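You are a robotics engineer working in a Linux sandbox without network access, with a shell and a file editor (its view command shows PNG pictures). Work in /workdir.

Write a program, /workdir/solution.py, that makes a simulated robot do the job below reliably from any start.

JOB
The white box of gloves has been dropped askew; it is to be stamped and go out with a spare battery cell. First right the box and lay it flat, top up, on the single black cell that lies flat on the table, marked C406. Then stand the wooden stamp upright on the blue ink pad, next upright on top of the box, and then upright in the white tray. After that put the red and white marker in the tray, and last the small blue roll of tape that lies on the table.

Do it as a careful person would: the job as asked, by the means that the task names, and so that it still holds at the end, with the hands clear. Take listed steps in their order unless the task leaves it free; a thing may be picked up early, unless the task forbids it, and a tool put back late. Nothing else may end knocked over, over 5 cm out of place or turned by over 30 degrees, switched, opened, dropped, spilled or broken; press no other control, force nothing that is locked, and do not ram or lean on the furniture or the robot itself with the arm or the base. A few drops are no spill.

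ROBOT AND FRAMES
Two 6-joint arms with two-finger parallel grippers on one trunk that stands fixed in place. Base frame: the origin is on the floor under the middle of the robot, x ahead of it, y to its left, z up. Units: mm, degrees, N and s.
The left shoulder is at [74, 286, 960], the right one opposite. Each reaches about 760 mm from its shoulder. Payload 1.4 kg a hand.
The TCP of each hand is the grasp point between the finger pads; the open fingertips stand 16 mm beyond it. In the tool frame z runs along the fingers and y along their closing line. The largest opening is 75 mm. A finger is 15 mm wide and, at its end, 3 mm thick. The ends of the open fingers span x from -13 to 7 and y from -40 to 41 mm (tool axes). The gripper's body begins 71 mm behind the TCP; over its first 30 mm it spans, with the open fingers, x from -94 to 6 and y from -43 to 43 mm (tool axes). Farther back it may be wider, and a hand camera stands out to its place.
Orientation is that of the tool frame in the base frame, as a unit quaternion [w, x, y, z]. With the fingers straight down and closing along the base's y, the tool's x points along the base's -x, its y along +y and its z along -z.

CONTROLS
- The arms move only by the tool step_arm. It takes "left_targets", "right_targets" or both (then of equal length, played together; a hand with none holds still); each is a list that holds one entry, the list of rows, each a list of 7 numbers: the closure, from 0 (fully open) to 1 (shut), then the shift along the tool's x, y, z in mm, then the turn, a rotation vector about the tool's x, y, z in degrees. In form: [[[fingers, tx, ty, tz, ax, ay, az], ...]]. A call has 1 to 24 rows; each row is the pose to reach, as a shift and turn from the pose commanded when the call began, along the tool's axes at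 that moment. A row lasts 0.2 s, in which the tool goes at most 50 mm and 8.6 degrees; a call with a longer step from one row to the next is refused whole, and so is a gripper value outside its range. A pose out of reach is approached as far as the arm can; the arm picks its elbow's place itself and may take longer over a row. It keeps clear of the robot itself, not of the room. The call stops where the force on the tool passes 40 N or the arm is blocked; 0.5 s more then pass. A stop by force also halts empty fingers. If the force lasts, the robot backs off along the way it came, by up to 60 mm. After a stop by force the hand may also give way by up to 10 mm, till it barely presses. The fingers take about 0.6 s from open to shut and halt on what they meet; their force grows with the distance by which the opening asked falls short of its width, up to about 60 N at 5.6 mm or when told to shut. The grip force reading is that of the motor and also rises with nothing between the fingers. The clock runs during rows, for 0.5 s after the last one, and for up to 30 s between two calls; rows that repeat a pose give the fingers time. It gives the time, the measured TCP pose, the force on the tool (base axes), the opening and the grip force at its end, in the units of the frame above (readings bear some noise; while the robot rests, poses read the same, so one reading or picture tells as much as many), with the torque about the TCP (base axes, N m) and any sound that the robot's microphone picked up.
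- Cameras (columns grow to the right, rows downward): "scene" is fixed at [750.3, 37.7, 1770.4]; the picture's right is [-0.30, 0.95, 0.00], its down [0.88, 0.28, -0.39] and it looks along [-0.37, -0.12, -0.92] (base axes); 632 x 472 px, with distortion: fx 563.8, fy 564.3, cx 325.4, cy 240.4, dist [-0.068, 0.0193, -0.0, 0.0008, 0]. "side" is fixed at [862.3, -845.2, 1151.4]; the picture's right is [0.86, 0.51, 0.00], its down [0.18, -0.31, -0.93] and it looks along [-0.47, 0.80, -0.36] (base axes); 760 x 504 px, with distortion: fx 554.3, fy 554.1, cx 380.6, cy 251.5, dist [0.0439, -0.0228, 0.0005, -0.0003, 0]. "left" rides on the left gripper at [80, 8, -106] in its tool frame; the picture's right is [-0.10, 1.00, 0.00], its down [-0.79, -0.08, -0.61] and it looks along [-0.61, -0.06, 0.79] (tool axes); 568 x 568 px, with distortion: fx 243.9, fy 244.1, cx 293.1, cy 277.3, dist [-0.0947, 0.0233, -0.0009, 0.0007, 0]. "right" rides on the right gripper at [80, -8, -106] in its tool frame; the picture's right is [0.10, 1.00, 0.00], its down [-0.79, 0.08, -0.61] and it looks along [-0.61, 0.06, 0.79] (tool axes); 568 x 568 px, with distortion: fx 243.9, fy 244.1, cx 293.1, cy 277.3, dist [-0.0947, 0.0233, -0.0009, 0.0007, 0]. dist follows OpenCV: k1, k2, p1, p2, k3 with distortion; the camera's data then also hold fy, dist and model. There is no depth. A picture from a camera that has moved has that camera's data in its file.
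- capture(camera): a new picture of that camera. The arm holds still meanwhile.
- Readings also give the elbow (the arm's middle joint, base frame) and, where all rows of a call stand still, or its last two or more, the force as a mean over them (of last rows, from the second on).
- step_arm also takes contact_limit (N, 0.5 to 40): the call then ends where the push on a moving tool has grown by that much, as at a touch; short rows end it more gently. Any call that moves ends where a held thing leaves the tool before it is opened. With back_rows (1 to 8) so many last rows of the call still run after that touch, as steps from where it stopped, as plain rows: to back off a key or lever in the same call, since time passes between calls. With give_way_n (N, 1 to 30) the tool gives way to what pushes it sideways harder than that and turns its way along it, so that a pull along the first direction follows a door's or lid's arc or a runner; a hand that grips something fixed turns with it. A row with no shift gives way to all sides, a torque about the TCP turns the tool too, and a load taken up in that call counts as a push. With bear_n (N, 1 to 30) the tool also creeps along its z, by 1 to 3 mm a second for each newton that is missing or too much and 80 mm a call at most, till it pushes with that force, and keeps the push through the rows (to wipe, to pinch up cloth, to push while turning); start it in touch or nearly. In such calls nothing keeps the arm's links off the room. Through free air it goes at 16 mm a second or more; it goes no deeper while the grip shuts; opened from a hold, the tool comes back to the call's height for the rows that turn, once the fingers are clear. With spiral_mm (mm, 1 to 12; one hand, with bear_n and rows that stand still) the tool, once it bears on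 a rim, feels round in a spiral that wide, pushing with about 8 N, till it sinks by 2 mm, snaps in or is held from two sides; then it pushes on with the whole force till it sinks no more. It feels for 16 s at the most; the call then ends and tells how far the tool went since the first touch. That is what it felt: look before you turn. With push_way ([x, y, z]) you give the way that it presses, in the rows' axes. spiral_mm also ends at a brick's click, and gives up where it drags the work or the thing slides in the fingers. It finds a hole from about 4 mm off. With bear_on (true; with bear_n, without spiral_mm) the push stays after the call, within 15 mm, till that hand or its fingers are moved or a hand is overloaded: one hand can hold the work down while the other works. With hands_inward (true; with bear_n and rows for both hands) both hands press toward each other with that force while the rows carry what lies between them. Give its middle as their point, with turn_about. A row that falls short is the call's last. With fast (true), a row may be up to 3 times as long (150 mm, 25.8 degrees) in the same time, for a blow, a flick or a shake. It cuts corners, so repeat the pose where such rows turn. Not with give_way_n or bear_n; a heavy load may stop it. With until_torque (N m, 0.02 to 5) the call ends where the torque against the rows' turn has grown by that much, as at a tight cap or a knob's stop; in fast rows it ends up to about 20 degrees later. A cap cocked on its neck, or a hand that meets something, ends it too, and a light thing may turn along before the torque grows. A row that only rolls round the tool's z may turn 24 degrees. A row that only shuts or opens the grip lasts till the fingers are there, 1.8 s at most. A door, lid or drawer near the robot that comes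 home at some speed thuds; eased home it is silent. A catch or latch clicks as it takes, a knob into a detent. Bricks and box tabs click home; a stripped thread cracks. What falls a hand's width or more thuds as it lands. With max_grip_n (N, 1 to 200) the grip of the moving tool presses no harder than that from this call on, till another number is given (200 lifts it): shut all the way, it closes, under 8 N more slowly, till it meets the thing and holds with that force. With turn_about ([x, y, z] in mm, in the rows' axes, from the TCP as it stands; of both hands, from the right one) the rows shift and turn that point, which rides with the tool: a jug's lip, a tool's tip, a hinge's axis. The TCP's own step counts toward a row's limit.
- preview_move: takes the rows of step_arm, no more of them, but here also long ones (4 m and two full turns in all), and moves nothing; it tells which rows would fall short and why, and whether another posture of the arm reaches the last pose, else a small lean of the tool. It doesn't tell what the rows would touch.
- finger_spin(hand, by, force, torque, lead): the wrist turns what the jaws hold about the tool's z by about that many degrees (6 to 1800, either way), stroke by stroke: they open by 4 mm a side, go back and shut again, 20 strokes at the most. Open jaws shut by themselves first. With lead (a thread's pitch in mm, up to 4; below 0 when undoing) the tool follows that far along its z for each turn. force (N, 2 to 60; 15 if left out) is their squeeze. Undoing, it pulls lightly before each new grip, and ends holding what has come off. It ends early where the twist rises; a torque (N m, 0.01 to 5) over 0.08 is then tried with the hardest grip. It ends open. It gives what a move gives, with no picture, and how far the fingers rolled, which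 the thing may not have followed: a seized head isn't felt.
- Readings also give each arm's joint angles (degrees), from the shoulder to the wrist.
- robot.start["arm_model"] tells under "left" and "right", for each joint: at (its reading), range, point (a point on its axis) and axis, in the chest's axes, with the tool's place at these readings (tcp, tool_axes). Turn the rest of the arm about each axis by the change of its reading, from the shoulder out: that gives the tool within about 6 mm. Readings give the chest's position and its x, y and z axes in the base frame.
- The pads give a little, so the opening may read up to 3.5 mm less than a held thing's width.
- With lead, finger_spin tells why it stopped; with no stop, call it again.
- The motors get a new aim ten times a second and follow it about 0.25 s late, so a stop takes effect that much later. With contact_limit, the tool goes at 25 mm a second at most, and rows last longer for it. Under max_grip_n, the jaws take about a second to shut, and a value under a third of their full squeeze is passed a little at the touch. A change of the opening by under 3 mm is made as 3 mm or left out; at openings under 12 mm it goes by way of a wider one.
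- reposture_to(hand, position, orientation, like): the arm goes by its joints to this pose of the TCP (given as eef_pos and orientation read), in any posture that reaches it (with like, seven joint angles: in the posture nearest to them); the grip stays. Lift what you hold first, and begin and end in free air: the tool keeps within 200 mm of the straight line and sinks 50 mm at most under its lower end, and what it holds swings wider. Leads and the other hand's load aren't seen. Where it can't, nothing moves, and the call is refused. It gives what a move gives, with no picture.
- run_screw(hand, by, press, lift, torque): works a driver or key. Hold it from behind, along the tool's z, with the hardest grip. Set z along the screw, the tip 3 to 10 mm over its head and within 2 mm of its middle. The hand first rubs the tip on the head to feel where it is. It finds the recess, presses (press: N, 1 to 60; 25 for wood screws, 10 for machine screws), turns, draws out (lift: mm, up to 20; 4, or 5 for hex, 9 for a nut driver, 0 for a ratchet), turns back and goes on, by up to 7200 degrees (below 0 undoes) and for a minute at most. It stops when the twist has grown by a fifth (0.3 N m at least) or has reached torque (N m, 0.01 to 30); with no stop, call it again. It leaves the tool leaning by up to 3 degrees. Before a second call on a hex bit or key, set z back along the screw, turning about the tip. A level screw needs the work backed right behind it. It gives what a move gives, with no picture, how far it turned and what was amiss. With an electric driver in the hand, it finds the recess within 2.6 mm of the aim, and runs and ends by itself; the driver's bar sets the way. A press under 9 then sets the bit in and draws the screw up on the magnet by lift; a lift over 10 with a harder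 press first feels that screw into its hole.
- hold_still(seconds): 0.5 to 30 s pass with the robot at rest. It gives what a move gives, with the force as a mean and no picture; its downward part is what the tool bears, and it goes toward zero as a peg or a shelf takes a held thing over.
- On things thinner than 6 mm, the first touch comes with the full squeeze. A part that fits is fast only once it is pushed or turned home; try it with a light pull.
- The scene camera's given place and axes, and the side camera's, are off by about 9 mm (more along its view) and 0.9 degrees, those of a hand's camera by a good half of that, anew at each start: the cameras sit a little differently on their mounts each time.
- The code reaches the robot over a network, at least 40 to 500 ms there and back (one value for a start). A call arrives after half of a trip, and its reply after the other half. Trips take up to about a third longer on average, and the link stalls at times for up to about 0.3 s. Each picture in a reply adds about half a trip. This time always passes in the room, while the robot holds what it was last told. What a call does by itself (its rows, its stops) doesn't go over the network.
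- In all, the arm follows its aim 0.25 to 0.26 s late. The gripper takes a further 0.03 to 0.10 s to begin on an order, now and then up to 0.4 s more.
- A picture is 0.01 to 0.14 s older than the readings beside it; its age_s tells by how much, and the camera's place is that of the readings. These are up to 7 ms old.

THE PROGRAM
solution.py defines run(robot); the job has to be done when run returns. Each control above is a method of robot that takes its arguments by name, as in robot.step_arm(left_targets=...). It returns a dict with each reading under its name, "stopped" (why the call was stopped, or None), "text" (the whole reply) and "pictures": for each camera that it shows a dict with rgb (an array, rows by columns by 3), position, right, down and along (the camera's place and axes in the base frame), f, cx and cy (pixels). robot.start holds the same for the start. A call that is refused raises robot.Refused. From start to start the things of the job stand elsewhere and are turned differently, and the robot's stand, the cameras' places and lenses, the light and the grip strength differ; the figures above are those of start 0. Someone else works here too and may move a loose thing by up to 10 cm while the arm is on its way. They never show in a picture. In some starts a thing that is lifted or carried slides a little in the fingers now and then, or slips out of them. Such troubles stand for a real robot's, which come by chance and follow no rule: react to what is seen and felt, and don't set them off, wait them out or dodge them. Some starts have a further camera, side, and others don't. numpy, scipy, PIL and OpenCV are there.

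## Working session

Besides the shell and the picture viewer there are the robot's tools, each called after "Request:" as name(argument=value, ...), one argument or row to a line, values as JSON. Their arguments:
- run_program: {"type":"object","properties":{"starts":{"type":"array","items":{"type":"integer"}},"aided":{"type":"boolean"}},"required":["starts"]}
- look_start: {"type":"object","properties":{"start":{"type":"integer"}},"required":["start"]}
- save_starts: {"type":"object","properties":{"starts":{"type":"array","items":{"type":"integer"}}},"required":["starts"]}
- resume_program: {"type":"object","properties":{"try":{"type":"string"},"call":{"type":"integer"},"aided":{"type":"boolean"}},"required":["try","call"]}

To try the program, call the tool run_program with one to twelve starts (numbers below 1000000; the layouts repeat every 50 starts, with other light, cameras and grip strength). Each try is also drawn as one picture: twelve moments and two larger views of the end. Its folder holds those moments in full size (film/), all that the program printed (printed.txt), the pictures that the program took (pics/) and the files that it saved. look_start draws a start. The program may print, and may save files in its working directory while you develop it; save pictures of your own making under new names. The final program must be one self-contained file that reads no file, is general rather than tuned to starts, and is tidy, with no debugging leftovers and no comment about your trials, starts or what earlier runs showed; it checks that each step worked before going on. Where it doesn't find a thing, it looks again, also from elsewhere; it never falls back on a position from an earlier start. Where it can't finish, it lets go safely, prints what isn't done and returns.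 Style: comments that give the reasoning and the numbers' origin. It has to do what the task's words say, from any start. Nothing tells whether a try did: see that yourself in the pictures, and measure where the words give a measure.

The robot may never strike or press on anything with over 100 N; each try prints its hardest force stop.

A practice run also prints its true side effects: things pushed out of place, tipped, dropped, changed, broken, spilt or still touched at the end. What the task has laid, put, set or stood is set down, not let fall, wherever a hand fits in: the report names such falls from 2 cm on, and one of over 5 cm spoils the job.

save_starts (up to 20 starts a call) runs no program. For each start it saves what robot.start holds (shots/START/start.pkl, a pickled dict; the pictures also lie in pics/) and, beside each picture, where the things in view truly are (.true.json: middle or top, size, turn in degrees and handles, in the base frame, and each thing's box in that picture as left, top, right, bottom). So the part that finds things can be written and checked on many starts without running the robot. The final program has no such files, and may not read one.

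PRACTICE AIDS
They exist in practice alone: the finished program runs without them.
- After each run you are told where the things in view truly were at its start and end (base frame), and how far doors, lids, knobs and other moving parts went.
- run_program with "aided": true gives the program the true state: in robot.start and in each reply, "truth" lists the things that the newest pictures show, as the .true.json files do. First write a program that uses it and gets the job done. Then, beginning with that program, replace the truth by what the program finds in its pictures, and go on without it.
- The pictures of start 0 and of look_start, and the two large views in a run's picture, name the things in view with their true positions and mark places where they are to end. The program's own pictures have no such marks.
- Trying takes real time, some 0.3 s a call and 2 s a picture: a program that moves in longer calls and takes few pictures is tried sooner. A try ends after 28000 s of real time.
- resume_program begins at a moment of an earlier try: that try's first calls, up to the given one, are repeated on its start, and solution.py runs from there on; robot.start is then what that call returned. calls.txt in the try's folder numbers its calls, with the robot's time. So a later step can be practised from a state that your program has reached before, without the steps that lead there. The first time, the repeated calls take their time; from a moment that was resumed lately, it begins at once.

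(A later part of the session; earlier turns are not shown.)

```bash
cd /workdir; cat > mont.py <<'E'
import sys,cv2,numpy as np
def mont(files,out,cols=4,w=500,h=380,labels=None):
    ims=[]
    for i,f in enumerate(files):
        im=cv2.imread(f) if isinstance(f,str) else f
        if im is None: im=np.zeros((h,w,3),np.uint8)
        s=min(w/im.shape[1],h/im.shape[0]); im=cv2.resize(im,None,fx=s,fy=s,interpolation=cv2.INTER_AREA if s<1 else cv2.INTER_CUBIC)
        c=np.zeros((h,w,3),np.uint8); c[:im.shape[0],:im.shape[1]]=im[:h,:w]
        l=labels[i] if labels else (f[-28:] if isinstance(f,str) else str(i))
        cv2.putText(c,str(l),(3,14),0,0.45,(0,255,255),1)
        ims.append(c)
    while len(ims)%cols: ims.append(np.zeros((h,w,3),np.uint8))
    cv2.imwrite(out,np.vstack([np.hstack(ims[i:i+cols]) for i in range(0,len(ims),cols)]))
if __name__=='__main__':
    mont(sys.argv[5:],sys.argv[1],int(sys.argv[2]),int(sys.argv[3]),int(sys.argv[4]))
E
mkdir -p v; python3 mont.py v/a.png 4 500 380 $(for i in $(seq 0 15); do echo shots/$i/pics/000_scene.png; done); python3 mont.py v/b.png 4 500 380 $(for i in $(seq 16 31); do echo shots/$i/pics/000_scene.png; done)
python3 - <<'E'
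import json,glob,sys,os,pickle
import numpy as np
A={}
for s in sorted(int(x) for x in os.listdir('shots')):
    th={}
    for f in glob.glob(f'shots/{s}/pics/*.true.json'):
        for t in json.load(open(f))['things']:
            th[(t['name'],'top' in t)]=t
    d=pickle.load(open(f'shots/{s}/start.pkl','rb'))
    for k,t in th.items():
        A.setdefault(k,[]).append(list(t.get('centre',t.get('top')))+[t.get('yaw',0),t.get('tilt',0)]+list(t.get('size',[0,0]))[:2])
    print(s,len(d['pictures']),d['pictures']['scene']['position'],d['pictures']['scene']['f'],d['pictures']['scene']['rgb'].shape, d['pictures'].get('side',{}).get('position'), d['pictures']['left']['f'], d['pictures']['left']['rgb'].shape)
for k,v in A.items():
    v=np.array(v);print(k,len(v),v.min(0),v.max(0))
E
```

```text
0 4 [ 750.3   37.7 1770.4] 563.8 (472, 632, 3) [ 862.3 -845.2 1151.4] 243.9 (568, 568, 3)
1 4 [ 659.4   90.  1813.4] 600.0 (472, 632, 3) [1119.8  494.4 1196. ] 243.9 (568, 568, 3)
2 4 [ 736.6  132.5 1792.9] 594.0 (472, 632, 3) [ 507.5  921.9 1164.4] 243.9 (568, 568, 3)
3 4 [ 595.7  -27.1 1822.4] 600.0 (472, 632, 3) [ 535.4  810.2 1147.2] 243.9 (568, 568, 3)
4 4 [ 452.8  176.  2170.1] 600.0 (472, 632, 3) [  65.6 1211.6 1345.7] 243.9 (568, 568, 3)
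5 4 [ 618.6 -180.7 2090.5] 600.0 (472, 632, 3) [ 507.  -886.3 1142.9] 243.9 (568, 568, 3)
6 4 [ 471.   -19.1 1838. ] 432.3 (472, 632, 3) [ -30.2 1148.3 1297.2] 243.9 (568, 568, 3)
7 4 [ 762.9 -401.9 2061.9] 553.4 (472, 632, 3) [ 801.3 -780.3 1224.1] 243.9 (568, 568, 3)
8 4 [ 619.2   88.1 1812.2] 600.0 (472, 632, 3) [ 488.8 1112.6 1348.8] 243.9 (568, 568, 3)
9 4 [ 523.1  114.  1857.3] 463.2 (472, 632, 3) [ 199.9  888.  1147.2] 243.9 (568, 568, 3)
10 4 [ 566.   136.3 1888.6] 600.0 (472, 632, 3) [1297.7  316.7 1308.8] 243.9 (568, 568, 3)
11 4 [ 596.5   72.6 1865.4] 574.8 (472, 632, 3) [ -144.8 -1106.7  1194.7] 243.9 (568, 568, 3)
12 4 [ 587.   109.8 2228.6] 600.0 (472, 632, 3) [ 143.8  918.  1161.9] 243.9 (568, 568, 3)
13 4 [ 570.1  155.4 1867.7] 531.9 (472, 632, 3) [  572.8 -1184.8  1199.2] 243.9 (568, 568, 3)
14 4 [ 533.7    9.3 1855.8] 593.4 (472, 632, 3) [ 487.6  865.9 1150.9] 243.9 (568, 568, 3)
15 4 [ 592.3  131.  1873.8] 519.9 (472, 632, 3) [ 824.6 -815.3 1188.3] 243.9 (568, 568, 3)
16 4 [ 451.7  -54.6 1805. ] 421.7 (472, 632, 3) [ 467.5 1229.4 1121.9] 243.9 (568, 568, 3)
17 4 [ 700.1   48.  1803.4] 553.8 (472, 632, 3) [ 313.4  815.8 1201.7] 243.9 (568, 568, 3)
18 4 [ 721.   274.6 1793.9] 556.0 (472, 632, 3) [1179.3  542.2 1184.1] 243.9 (568, 568, 3)
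19 4 [ 708.7  -41.9 1804.2] 549.4 (472, 632, 3) [1137.2  425.  1286.5] 243.9 (568, 568, 3)
20 4 [ 593.7  159.  1823.3] 539.4 (472, 632, 3) [ 355.1  815.6 1292.4] 243.9 (568, 568, 3)
21 4 [ 702.1   91.9 1798.3] 526.9 (472, 632, 3) [1333.   842.5 1356.2] 243.9 (568, 568, 3)
22 4 [ 442.8   12.8 1896.8] 525.1 (472, 632, 3) [ 823.1  752.6 1268.4] 243.9 (568, 568, 3)
23 4 [ 712.4   26.1 1818.2] 498.0 (472, 632, 3) [1014.3  673.6 1297.2] 243.9 (568, 568, 3)
24 4 [ 680.9   73.8 2099.3] 600.0 (472, 632, 3) [  87.9  750.4 1106.7] 243.9 (568, 568, 3)
25 4 [ 726.4   59.4 1735.3] 477.6 (472, 632, 3) [  76.3  876.1 1067.4] 243.9 (568, 568, 3)
26 4 [ 636.3  122.4 1806.6] 600.0 (472, 632, 3) [ 367.9  971.7 1164.9] 243.9 (568, 568, 3)
27 4 [ 634.    88.8 1878.5] 506.3 (472, 632, 3) [1206.2  582.  1285.5] 243.9 (568, 568, 3)
28 4 [ 581.5   35.8 1811. ] 453.7 (472, 632, 3) [1007.7  708.6 1104.7] 243.9 (568, 568, 3)
29 4 [ 723.9  149.  1770. ] 528.2 (472, 632, 3) [ 981.4  569.6 1285.2] 243.9 (568, 568, 3)
30 4 [ 632.5 -210.7 1811.6] 407.5 (472, 632, 3) [ 269.7 1006.7 1181.3] 243.9 (568, 568, 3)
31 4 [ 597.9   28.9 1833.1] 600.0 (472, 632, 3) [ 297.7  849.  1246.8] 243.9 (568, 568, 3)
32 4 [ 701.1  -34.5 1786.7] 600.0 (472, 632, 3) [ 495.6  795.  1147.8] 243.9 (568, 568, 3)
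33 4 [ 639.3  330.7 1787.1] 548.7 (472, 632, 3) [ 301.3  893.1 1276.5] 243.9 (568, 568, 3)
34 4 [ 617.1  185.2 1780.1] 545.6 (472, 632, 3) [1225.7  272.2 1068.2] 243.9 (568, 568, 3)
35 4 [ 651.4  502.2 1749.5] 546.2 (472, 632, 3) [ -81.2 -911.8 1101.4] 243.9 (568, 568, 3)
36 4 [ 537.6  266.  1804.8] 564.2 (472, 632, 3) [ 635.8  863.3 1293.8] 243.9 (568, 568, 3)
37 4 [ 503.5  241.9 1849.6] 546.4 (472, 632, 3) [ 864.4 -629.7 1223.5] 243.9 (568, 568, 3)
38 4 [ 638.9  182.3 1796.2] 572.7 (472, 632, 3) [1057.8  577.7 1160.1] 243.9 (568, 568, 3)
39 4 [ 593.3  103.1 1892.8] 522.4 (472, 632, 3) [ 439.7  996.8 1288. ] 243.9 (568, 568, 3)
('sealed box of gloves', False) 40 [431. -79. 793. -83.   0. 214. 122.] [645. 196. 793. -83.   0. 214. 122.]
('battery cell', False) 40 [ 542. -359.  742. -168.    0.  182.  122.] [740. -58. 742. 178.   0. 182. 122.]
('rubber stamp', False) 40 [ 285. -271.  759. -175.    0.   62.   32.] [489. 142. 759. 179.   0.  62.  32.]
('ink', True) 40 [ 304. -452.  734. -176.    0.   96.   58.] [548. -24. 734. 170.   0.  96.  58.]
('marker pen', False) 40 [ 301. -107.  729. -176.    0.  135.   20.] [501. 288. 729. 176.   0. 135.  20.]
('white counting tray', False) 40 [452. -59. 740. -90.   0. 200. 150.] [666. 216. 740. -90.   0. 200. 150.]
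('insulating tape', False) 40 [ 291.  163.  729. -172.    0.   62.   62.] [524. 474. 729. 179.   0.  62.  62.]
('ink pad', False) 40 [ 304. -458.  728. -176.    0.  110.  144.] [517. -17. 728. 170.   0. 110. 144.]
('white counting tray', True) 9 [520. -46. 723. -90.   0. 188. 138.] [666. 216. 723. -90.   0. 188. 138.]
('red stop button', False) 27 [551. 318. 791.   0.   0.   0.   0.] [651. 419. 791.   0.   0.   0.   0.]
('rear clamp switch', False) 14 [551. 373. 777.   0.   0.   0.   0.] [651. 473. 777.   0.   0.   0.   0.]
('front clamp switch', False) 8 [551. 427. 777.   0.   0.   0.   0.] [651. 527. 777.   0.   0.   0.   0.]
('side clamp switch', False) 6 [551. 482. 777.   0.   0.   0.   0.] [601. 532. 777.   0.   0.   0.   0.]
('blue reset button', False) 4 [551. 536. 771.   0.   0.   0.   0.] [601. 586. 771.   0.   0.   0.   0.]
```

View /workdir/v/a.png

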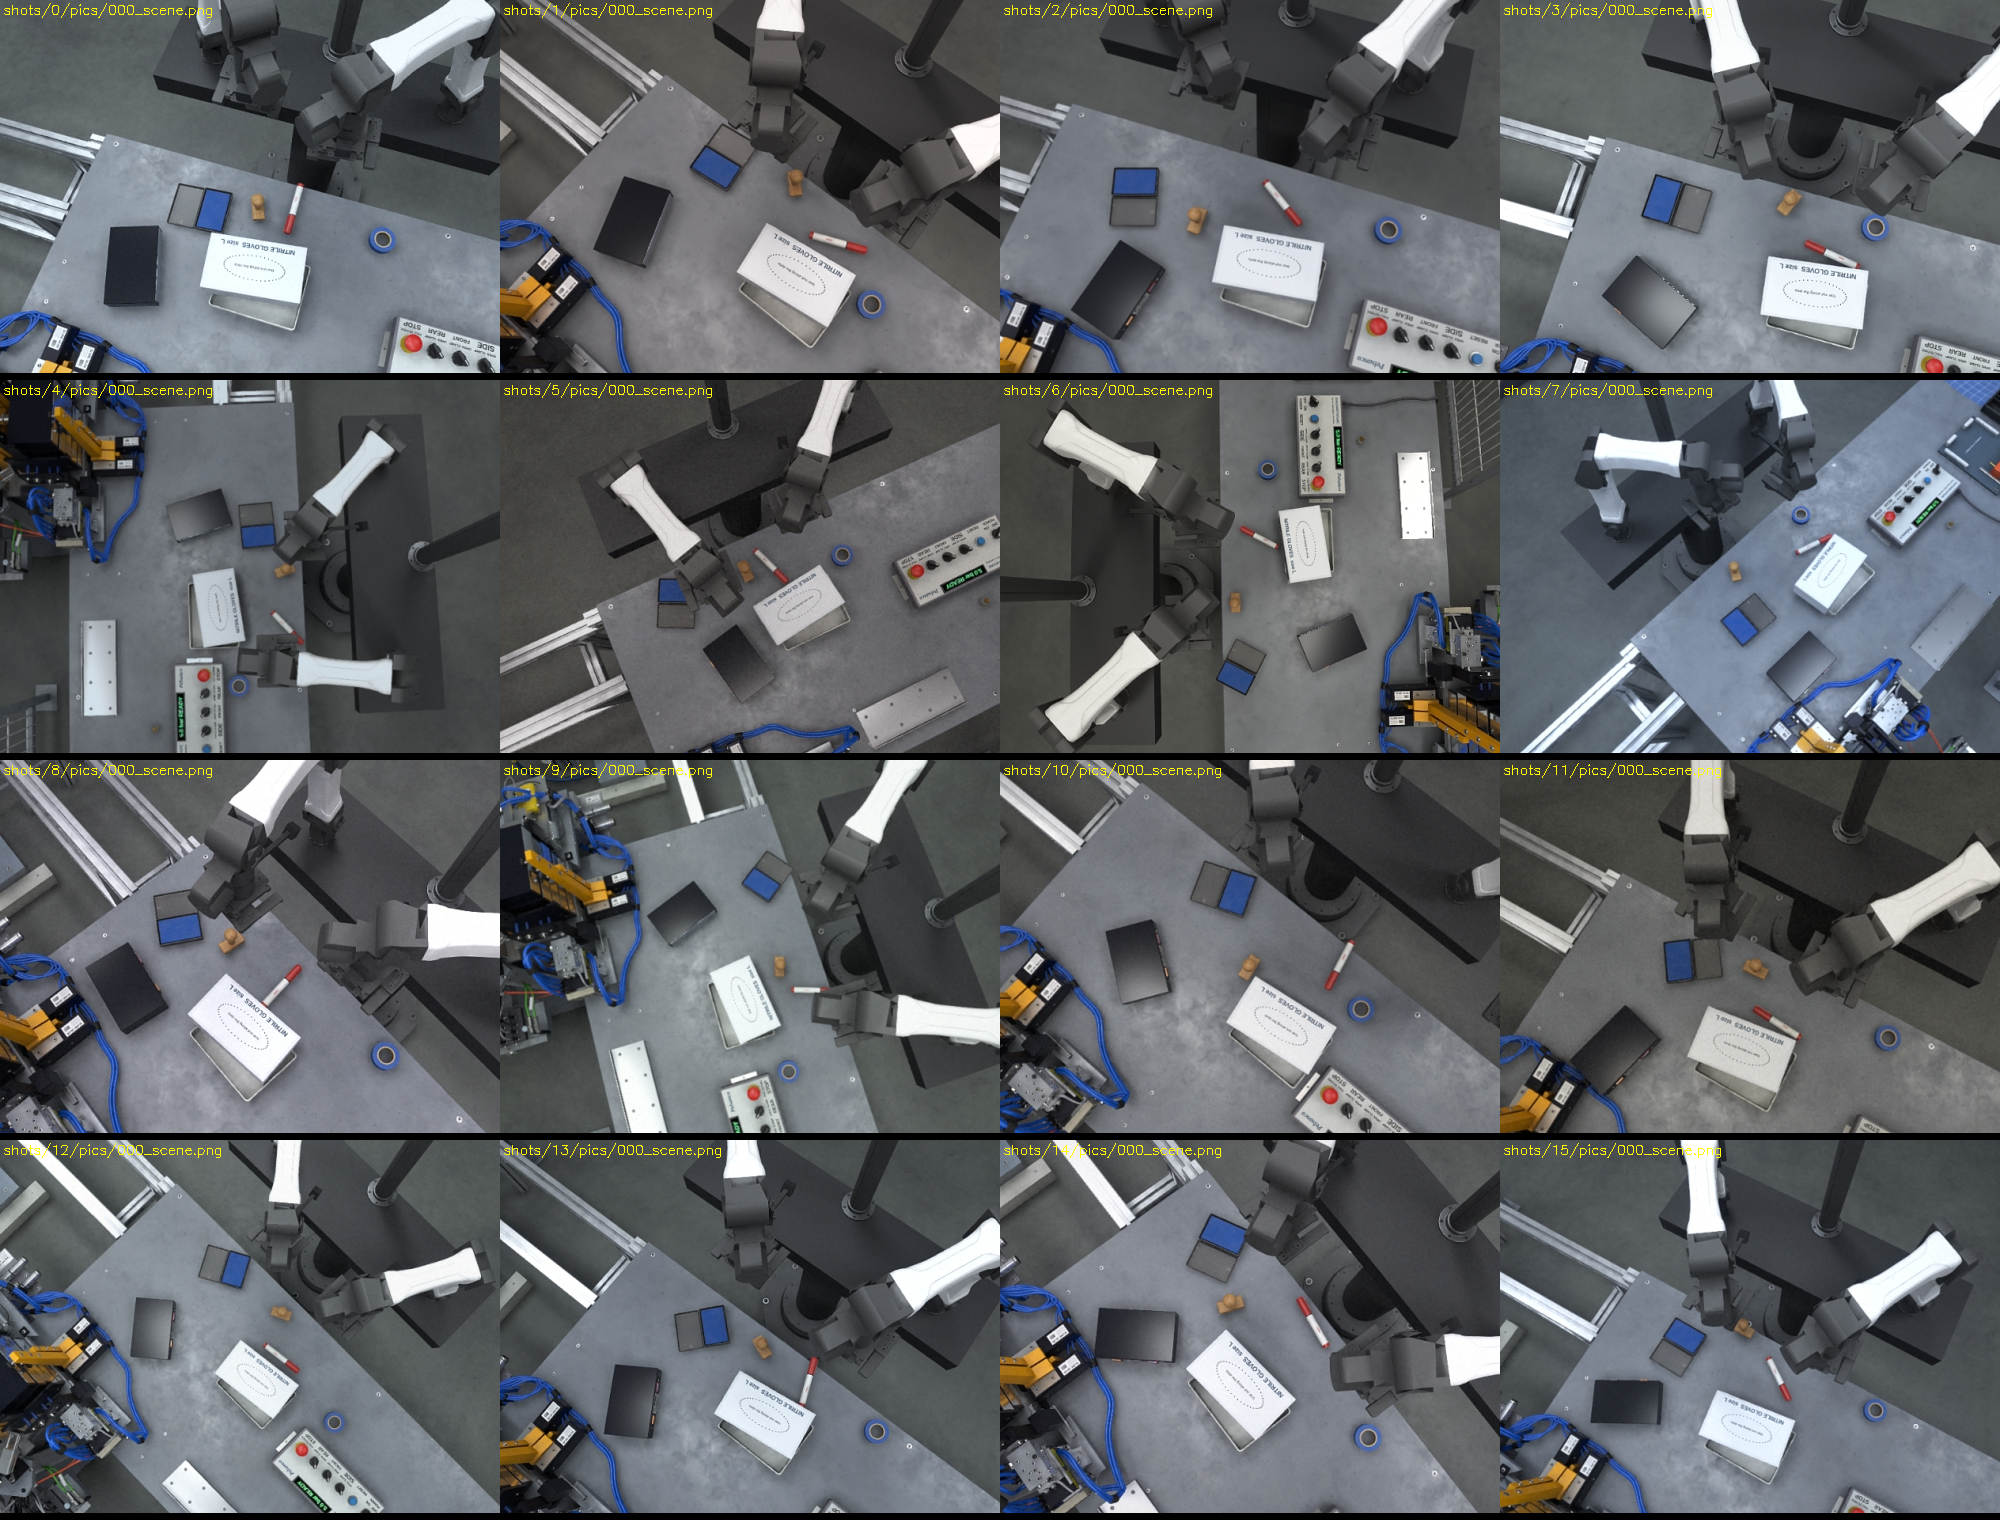

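```bash
cd /workdir; cat > tr.py <<'E'
import json,glob,os,pickle,numpy as np
def truth(s):
    th={}
    for f in glob.glob(f'/workdir/shots/{s}/pics/*.true.json'):
        for t in json.load(open(f))['things']:
            if 'top' in t and t['name']!='ink': continue
            th[t['name']]=t
    N={'box':'sealed box of gloves','cell':'battery cell','stamp':'rubber stamp','ink':'ink','marker':'marker pen','tray':'white counting tray','tape':'insulating tape','pad':'ink pad','stop':'red stop button'}
    return {k:dict(p=np.array(th[v].get('centre',th[v].get('top'))),yaw=th[v].get('yaw',0)) for k,v in N.items() if v in th}
def start(s): return pickle.load(open(f'/workdir/shots/{s}/start.pkl','rb'))
S=sorted(int(x) for x in os.listdir('/workdir/shots'))
E
python3 - <<'E'
from tr import *
L=np.array([60,300]);R=np.array([60,-300])
print('s  cellL cellR | boxL boxR | trayL trayR| stampL stampR inkR | markL markR tapeL | cell-box  stamp-box')
for s in S:
    t=truth(s);d=lambda k,b:int(np.linalg.norm(t[k]['p'][:2]-b))
    print(s,d('cell',L),d('cell',R),'|',d('box',L),d('box',R),'|',d('tray',L),d('tray',R),'|',d('stamp',L),d('stamp',R),d('ink',R),'|',d('marker',L),d('marker',R),d('tape',L),'|',(t['cell']['p']-t['box']['p'])[:2],(t['stamp']['p']-t['box']['p'])[:2], t['cell']['yaw'])
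E
python3 - <<'E'
import cv2,sys
sys.path.insert(0,'/workdir')
from mont import mont
mont([f'/workdir/shots/{i}/pics/000_side.png' for i in (1,2,5,10,21,34)],'/workdir/v/a.png',2,950,630)
E
```

```text
s  cellL cellR | boxL boxR | trayL trayR| stampL stampR inkR | markL markR tapeL | cell-box  stamp-box
0 834 552 | 599 551 | 605 578 | 505 385 376 | 425 420 325 | [  63. -280.] [-166.  -43.] -161.0
1 818 573 | 497 587 | 508 616 | 440 361 357 | 367 519 386 | [ 126. -366.] [-183. -134.] -159.0
2 795 644 | 522 642 | 536 670 | 569 484 387 | 383 516 320 | [ 144. -297.] [ -60. -191.] -13.0
3 843 630 | 554 635 | 566 664 | 451 425 394 | 453 579 340 | [ 120. -343.] [-189. -100.] -114.0
4 723 562 | 520 645 | 534 674 | 406 422 415 | 307 567 444 | [  59. -294.] [-203. -111.] -164.0
5 740 513 | 545 519 | 550 547 | 494 335 246 | 447 393 378 | [  71. -214.] [-162.  -87.] -168.0
6 784 635 | 567 685 | 581 714 | 474 413 322 | 428 615 445 | [  84. -300.] [-213. -169.] -159.0
7 822 677 | 578 656 | 590 684 | 511 357 451 | 448 611 332 | [ 132. -262.] [-231. -192.] -91.0
8 863 577 | 579 491 | 583 519 | 652 316 398 | 503 354 264 | [ 137. -264.] [-124. -192.] 83.0
9 816 603 | 542 610 | 553 638 | 471 467 337 | 349 488 429 | [ 113. -316.] [-128.  -68.] -158.0
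10 758 602 | 503 686 | 519 714 | 502 546 360 | 298 578 335 | [ 101. -358.] [ -60. -144.] 55.0
11 834 637 | 561 586 | 571 614 | 455 390 376 | 452 531 291 | [ 146. -266.] [-193.  -70.] -14.0
12 827 664 | 565 688 | 580 717 | 431 482 374 | 470 620 472 | [ 118. -331.] [-196.  -89.] 41.0
13 802 668 | 502 639 | 515 668 | 437 456 401 | 354 574 339 | [ 182. -295.] [-142. -117.] 32.0
14 827 616 | 580 567 | 588 594 | 621 411 302 | 419 378 331 | [ 126. -240.] [ -95. -168.] -41.0
15 803 588 | 537 616 | 549 645 | 448 333 357 | 390 500 279 | [  97. -326.] [-243. -151.] 119.0
16 749 598 | 541 611 | 552 640 | 403 489 372 | 473 518 455 | [  95. -236.] [-162.   -3.] -29.0
17 830 551 | 587 560 | 595 588 | 562 393 288 | 396 474 417 | [  62. -296.] [-132. -109.] -151.0
18 737 558 | 458 640 | 473 669 | 340 437 303 | 267 588 267 | [ 109. -361.] [-194. -104.] 178.0
19 902 660 | 612 621 | 622 649 | 618 371 432 | 369 553 460 | [ 121. -326.] [-180. -214.] 178.0
20 860 682 | 564 596 | 574 624 | 589 387 416 | 404 539 430 | [ 183. -260.] [-133. -196.] 107.0
21 775 631 | 522 641 | 536 670 | 430 433 491 | 352 608 460 | [ 129. -284.] [-178. -113.] -90.0
22 848 537 | 563 503 | 567 531 | 555 277 319 | 477 371 457 | [  95. -306.] [-183. -140.] 29.0
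23 787 611 | 515 655 | 529 684 | 510 474 337 | 346 544 324 | [ 115. -343.] [ -99. -167.] 72.0
24 748 482 | 536 526 | 543 555 | 510 309 294 | 404 434 266 | [  43. -264.] [-176. -128.] -75.0
25 695 567 | 430 531 | 439 560 | 409 342 283 | 300 485 261 | [ 172. -215.] [-146. -123.] -6.0
26 709 545 | 509 669 | 524 697 | 352 542 439 | 290 628 313 | [  41. -328.] [-174.  -15.] -99.0
27 921 680 | 643 672 | 655 699 | 538 484 422 | 414 652 413 | [  95. -353.] [-172.  -77.] -6.0
28 667 502 | 451 662 | 467 691 | 353 439 286 | 271 647 404 | [  44. -356.] [-182. -139.] -149.0
29 821 577 | 556 592 | 566 620 | 545 389 385 | 383 434 307 | [  88. -319.] [-143. -156.] -135.0
30 786 625 | 549 677 | 564 706 | 518 478 463 | 305 543 336 | [  93. -320.] [-126. -164.] -76.0
31 812 591 | 534 619 | 546 647 | 538 436 351 | 398 553 394 | [ 102. -339.] [-109. -164.] -103.0
32 813 558 | 576 571 | 584 598 | 505 385 376 | 461 523 303 | [  69. -287.] [-166.  -84.] 50.0
33 790 577 | 481 573 | 492 602 | 497 373 313 | 331 532 359 | [ 146. -323.] [-120. -171.] 13.0
34 770 536 | 582 565 | 590 593 | 480 341 325 | 378 450 352 | [  46. -239.] [-216.  -79.] 92.0
35 709 658 | 550 727 | 567 755 | 489 524 394 | 393 618 467 | [  73. -246.] [-131. -158.] 10.0
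36 763 592 | 504 683 | 520 711 | 440 486 420 | 362 605 324 | [  94. -370.] [-137. -141.] 11.0
37 729 604 | 471 612 | 484 641 | 469 430 359 | 373 430 328 | [ 144. -266.] [-104. -156.] 91.0
38 928 673 | 650 588 | 658 614 | 551 356 463 | 457 542 468 | [ 133. -275.] [-217.  -83.] -98.0
39 799 635 | 526 634 | 539 663 | 470 399 450 | 420 565 381 | [ 138. -301.] [-176. -156.] -54.0
```

View /workdir/v/a.png

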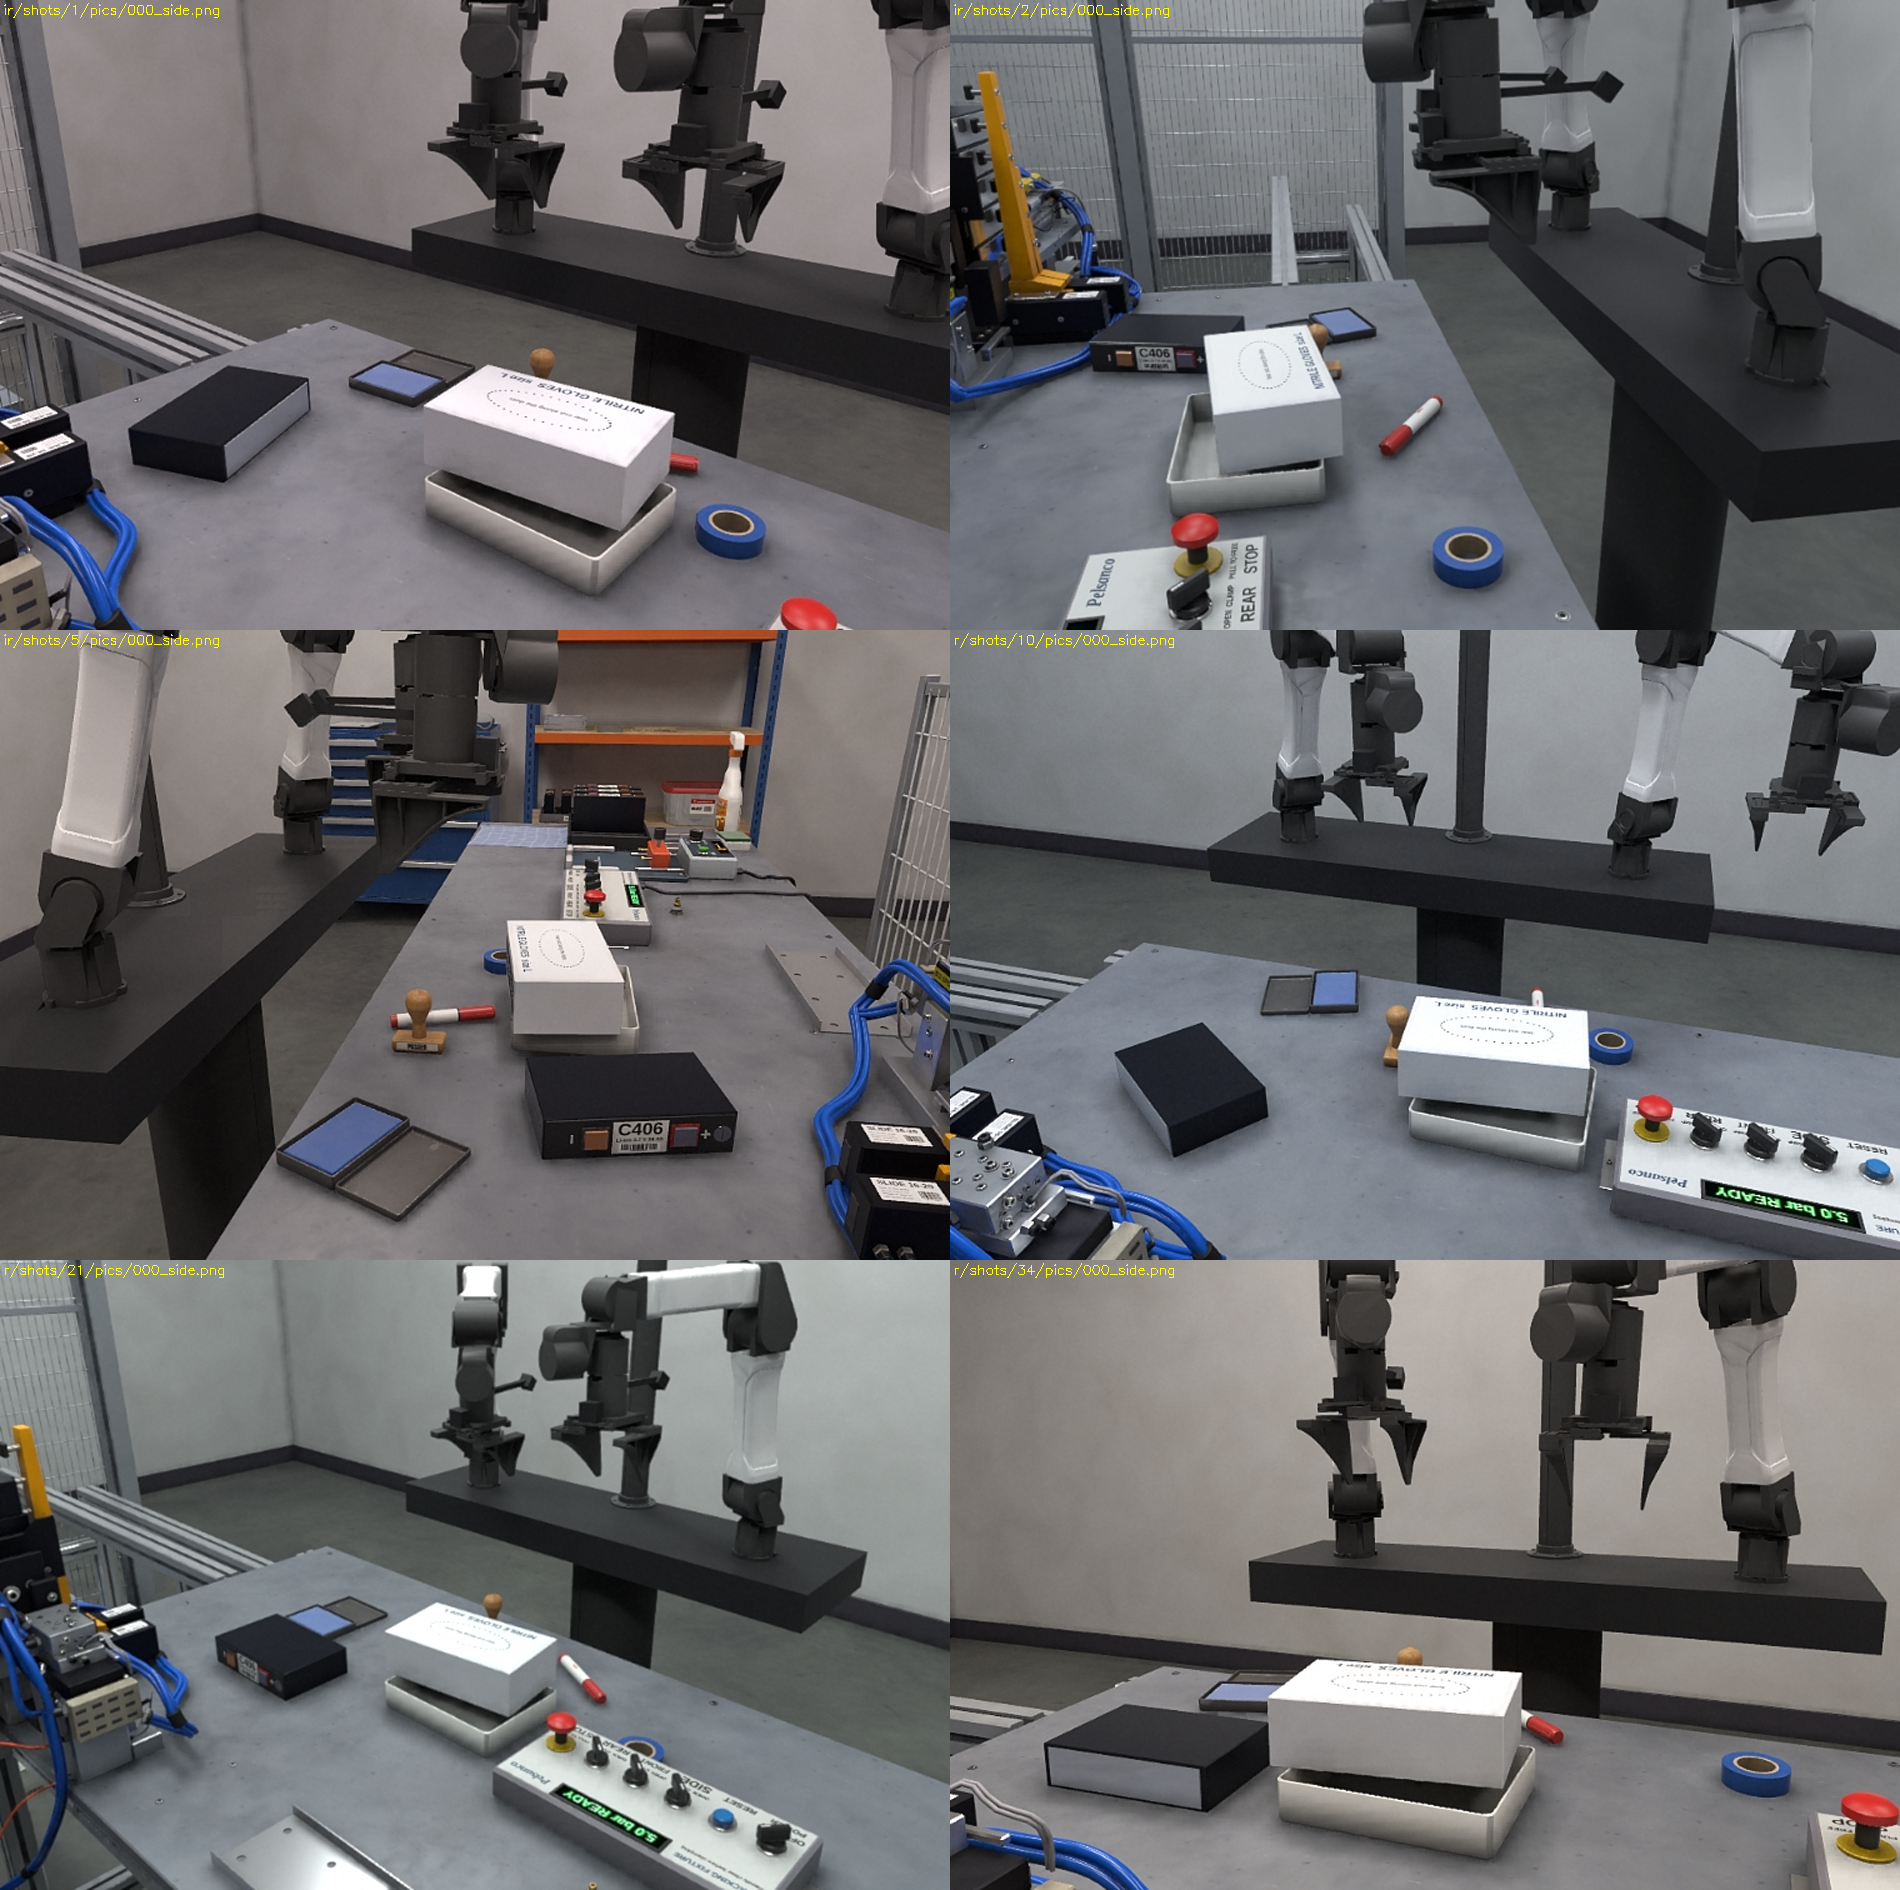

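```bash
cd /workdir; cat > kin.py <<'E'
import numpy as np
from scipy.spatial.transform import Rotation as Rot
def rot(v): return Rot.from_rotvec(np.radians(v)).as_matrix()
def rotvec(R): return np.degrees(Rot.from_matrix(R).as_rotvec())
def from_quat(q): return Rot.from_quat([q[1],q[2],q[3],q[0]]).as_matrix()
def to_quat(R):
    x,y,z,w=Rot.from_matrix(R).as_quat(); return [float(w),float(x),float(y),float(z)]
def poe(m,chest,q):
    R=np.eye(3);p=np.zeros(3)
    for i in range(7):
        a=np.array(m['axis'][i]);pt=np.array(m['point'][i])
        if not a.any(): continue
        Ri=rot(a/np.linalg.norm(a)*(q[i]-m['at'][i])); pi=pt-Ri@pt
        p=p+R@pi;R=R@Ri
    return R@np.array(m['tcp'])+p+chest, R@np.array(m['tool_axes']).T
E
python3 - <<'E'
from tr import *
from kin import *
np.set_printoptions(precision=3,suppress=True)
for s in (0,1,10):
  d=start(s)
  for h in ('left','right'):
    m=d['arm_model'][h]
    print(h,poe(m,np.zeros(3),m['at'])[0]+d['chest position'],d[h+'_eef_pos'])
    for q in ([0,0,0,90,0,90,0],[0,0,0,90,0,120,0],[0,0,0,90,0,90,30]):
        p,R=poe(m,np.zeros(3),q);print('  ',p,R.T.tolist() and R.T.round(3).tolist())
E
```

```text
left [269.6  50.5 987.8] [269.3, 50.3, 987.8]
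   [565.296 300.054 279.969] [[-0.0, 0.0, -1.0], [-0.0, 1.0, 0.0], [1.0, 0.0, -0.0]]
   [542.969 383.237 279.964] [[-0.0, -0.0, -1.0], [-0.5, 0.866, 0.0], [0.866, 0.5, -0.0]]
   [565.298 278.063 285.856] [[-0.0, -0.5, -0.866], [-0.0, 0.866, -0.5], [1.0, 0.0, -0.0]]
right [ 242.4 -123.5 1032.3] [242.1, -123.6, 1032.5]
   [ 565.222 -299.98   279.998] [[-0.0, 0.0, -1.0], [0.0, 1.0, 0.0], [1.0, -0.0, 0.0]]
   [ 542.97  -383.14   279.998] [[-0.0, 0.0, -1.0], [0.5, 0.866, 0.0], [0.866, -0.5, 0.0]]
   [ 565.224 -277.983  285.912] [[0.0, 0.5, -0.866], [0.0, 0.866, 0.5], [1.0, -0.0, 0.0]]
left [302.9 139.3 987.3] [302.9, 139.4, 987.5]
   [565.402 299.925 279.933] [[-0.0, -0.0, -1.0], [0.0, 1.0, -0.0], [1.0, -0.0, -0.0]]
   [543.169 383.114 279.929] [[-0.0, -0.0, -1.0], [-0.5, 0.866, -0.0], [0.866, 0.5, -0.0]]
   [565.4   277.963 285.841] [[-0.0, -0.5, -0.866], [0.0, 0.866, -0.5], [1.0, -0.0, -0.0]]
right [ 315.8 -108.5  987.4] [315.8, -108.7, 987.6]
   [ 565.308 -299.97   280.037] [[-0.0, -0.0, -1.0], [-0.0, 1.0, -0.0], [1.0, 0.0, -0.0]]
   [ 543.054 -383.144  280.039] [[-0.0, -0.0, -1.0], [0.5, 0.866, -0.0], [0.866, -0.5, -0.0]]
   [ 565.307 -278.017  285.928] [[-0.0, 0.5, -0.866], [-0.0, 0.866, 0.5], [1.0, 0.0, -0.0]]
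left [221.1 502.4 985.2] [221.1, 502.4, 985.2]
   [565.298 300.036 279.957] [[-0.0, 0.0, -1.0], [0.0, 1.0, -0.0], [1.0, -0.0, 0.0]]
   [543.02  383.152 279.957] [[-0.0, 0.0, -1.0], [-0.5, 0.866, -0.0], [0.866, 0.5, 0.0]]
   [565.297 278.024 285.839] [[-0.0, -0.5, -0.866], [0.0, 0.866, -0.5], [1.0, -0.0, 0.0]]
right [267.8 -54.8 987.3] [267.9, -54.7, 987.4]
   [ 565.284 -299.992  279.969] [[0.0, 0.0, -1.0], [0.0, 1.0, 0.0], [1.0, -0.0, 0.0]]
   [ 543.018 -383.134  279.967] [[0.0, 0.0, -1.0], [0.5, 0.866, 0.0], [0.866, -0.5, 0.0]]
   [ 565.285 -277.984  285.85 ] [[0.0, 0.5, -0.866], [-0.0, 0.866, 0.5], [1.0, -0.0, 0.0]]
```

```bash
cd /workdir; cat >> kin.py <<'E'
def Rx(a): return rot([a,0,0])
def Ry(a): return rot([0,a,0])
def Rz(a): return rot([0,0,a])
R0=np.array([[0,0,1.],[0,1,0],[-1,0,0]])
SIDE={'right':1,'left':-1}
UP,FORE,FOFF,LINK,HAND,CRANK=264.,np.hypot(245,60),np.degrees(np.arctan2(60,245)),74.,166.3,44.
LO=np.array([-148,-88,2,-88,2,-118.]);HI=np.array([173,118,175,88,178,118.])
def fk(h,q,pts=False):
    s=SIDE[h];a=np.radians(s*q[0]);r=np.array([np.cos(a),np.sin(a),0]);Z=np.array([0,0,1.])
    d=lambda t:r*np.sin(np.radians(t))+Z*np.cos(np.radians(t))
    sh=np.array([60,-300.*s,960])+20*r
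    el=sh+UP*d(q[1]);wr=el+FORE*d(q[1]+q[2]-FOFF);W=wr+LINK*d(q[1]+q[2]+q[3])
    R=Rz(s*q[0])@Ry(q[1]+q[2]+q[3]-90)@Rz(-s*(q[4]-90))@Rx(s*q[5])@R0
    p=W+HAND*R[:,2]+CRANK*R[:,0]
    return (p,R,(sh,el,wr,W)) if pts else (p,R)
def ik(h,p,R):
    s=SIDE[h];W=p-HAND*R[:,2]-CRANK*R[:,0]-np.array([60,-300.*s,960])
    az=np.degrees(np.arctan2(W[1],W[0]));M=Rz(-az)@R@R0.T
    yaw=np.degrees(np.arcsin(np.clip(M[1,0],-1,1)));pitch=np.degrees(np.arctan2(-M[2,0],M[0,0]));roll=np.degrees(np.arctan2(-M[1,2],M[1,1]))
    u=np.hypot(W[0],W[1])-20-LINK*np.cos(np.radians(pitch));v=W[2]+LINK*np.sin(np.radians(pitch))
    D=np.hypot(u,v);c=(D*D-UP*UP-FORE*FORE)/(2*UP*FORE)
    if abs(c)>1: return None
    b=np.arccos(c);q2=np.degrees(np.arctan2(u,v)-np.arctan2(FORE*np.sin(b),UP+FORE*np.cos(b)));q3=np.degrees(b)+FOFF
    return np.array([s*az,q2,q3,pitch+90-q2-q3,90-s*yaw,s*roll])
def margin(q): return -99 if q is None else min((q-LO).min(),(HI-q).min())
E
python3 - <<'E'
from tr import *
from kin import *
rng=np.random.default_rng(0);d=start(3)
for h in SIDE:
  e=[]
  for i in range(200):
    q=rng.uniform([-60,0,30,-60,10,-110],[60,80,120,60,170,110])
    p,R=fk(h,q);p2,R2=poe(d['arm_model'][h],np.array([0,0,960]),np.insert(q,2,0))
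    q2=ik(h,p,R)
    e.append((np.linalg.norm(p-p2),np.abs(R-R2).max(),np.abs(q-q2).max() if q2 is not None else 99))
  print(np.percentile(e,[50,90,100],axis=0))
E
cat > lib0.py <<'E'
class Arm:
    def __init__(s,robot,h):
        s.r=robot;s.h=h;s.last=robot.start;s.p,s.R=s.meas();s.g=0.
    def meas(s): return np.array(s.last[s.h+'_eef_pos']),from_quat(s.last[s.h+'_orientation'])
    def q(s): return np.delete(np.array(s.last[s.h+'_joint angles']),2)
    def rows(s,poses,g=None,**kw):
        if g is not None: s.g=g
        for i in range(0,len(poses),24):
            ch=poses[i:i+24]
            rows=[[float(s.g)]+(s.R.T@(p-s.p)).tolist()+rotvec(s.R.T@R).tolist() for p,R in ch]
            s.last=s.r.step_arm(**{s.h+'_targets':[rows]},**kw)
            s.p,s.R=ch[-1]
            if s.last['stopped']:
                print('STOP',s.last['stopped']); s.p,s.R=s.meas(); break
        return s.last
    def line(s,p,R=None,mm=25,deg=6,g=None,**kw):
        p=np.array(p,float);R=s.R if R is None else R
        v=rotvec(s.R.T@R);n=int(max(1,np.ceil(np.linalg.norm(p-s.p)/mm),np.ceil(np.linalg.norm(v)/deg)))
        return s.rows([(s.p+(p-s.p)*k/n,s.R@rot(v*k/n)) for k in range(1,n+1)],g,**kw)
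    def joint(s,q,mm=30,deg=7,g=None,**kw):
        q0=ik(s.h,s.p,s.R);q=np.array(q,float)
        n=1
        while True:
            P=[fk(s.h,q0+(q-q0)*k/n) for k in range(n+1)]
            if all(np.linalg.norm(a[0]-b[0])<mm and np.linalg.norm(rotvec(a[1].T@b[1]))<deg for a,b in zip(P,P[1:])): break
            n+=1
        return s.rows(P[1:],g,**kw)
    def say(s,tag=''):
        p,R=s.meas()
        print(tag,'t',s.last['t'],'cmd',s.p.round(1),'err',(p-s.p).round(1),rotvec(R@s.R.T).round(1),'F',s.last[s.h+'_ft_force'],'M',s.last[s.h+'_moment'],'w',s.last[s.h+'_grip_width'],s.last[s.h+'_gripper_force'],'q',s.q())
def flat(az,pitch=0,side=1):
    # tool horizontal, closing line vertical; side=+1: camera on the left of the approach
    return Rz(az)@Ry(pitch)@Rx(90*side)@R0
def down(az,tilt=0): return Rz(az)@Ry(90-tilt)@R0
np.set_printoptions(precision=1,suppress=True,linewidth=200)
E
cat > e1.py <<'E'
import pickle
def run(robot):
    A=Arm(robot,'right');B=Arm(robot,'left');pics=[]
    def cap(c):
        r=robot.capture(camera=c);pics.append((c,r,A.last,B.last));return r
    r=A.line(A.p+[0,0,1]);print(r['text']);print(r.keys(),r['pictures'].keys())
    for d in ([0,0,30],[0,0,-30],[0,0,-3],[0,0,-3],[0,0,3],[0,0,3],[0,0,3],[0,0,3],[40,0,0],[0,-40,0],[0,3,0],[0,3,0],[0,3,0]):
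        A.line(A.p+d);A.say(d)
    B.joint(ik('left',np.array([300,350,1000.]),down(0)));B.say('L')
    A.joint(ik('right',np.array([620,-150,950.]),flat(50,0,1)));A.say('flat')
    r=cap('right');print(r['text']);print(r.keys())
    cap('scene');cap('side')
    A.joint(ik('right',np.array([620,-150,950.]),flat(50,0,-1)));A.say('flat')
    cap('right');cap('scene');cap('side')
    A.line(A.p,g=1);A.line(A.p);A.say();cap('right');cap('side')
    pickle.dump(pics,open('pics.pkl','wb'))
E
cat kin.py lib0.py e1.py > solution.py
```

```text
[[9.08538291e-02 9.69472559e-05 4.01900735e-14]
 [1.34849257e-01 1.11018743e-04 9.23705556e-14]
 [1.87209980e-01 1.21671567e-04 2.52242671e-13]]
[[9.43798224e-02 1.70902708e-04 4.26325641e-14]
 [1.21134967e-01 2.14233994e-04 9.30810984e-14]
 [1.37263866e-01 2.44156327e-04 2.77111667e-13]]
```

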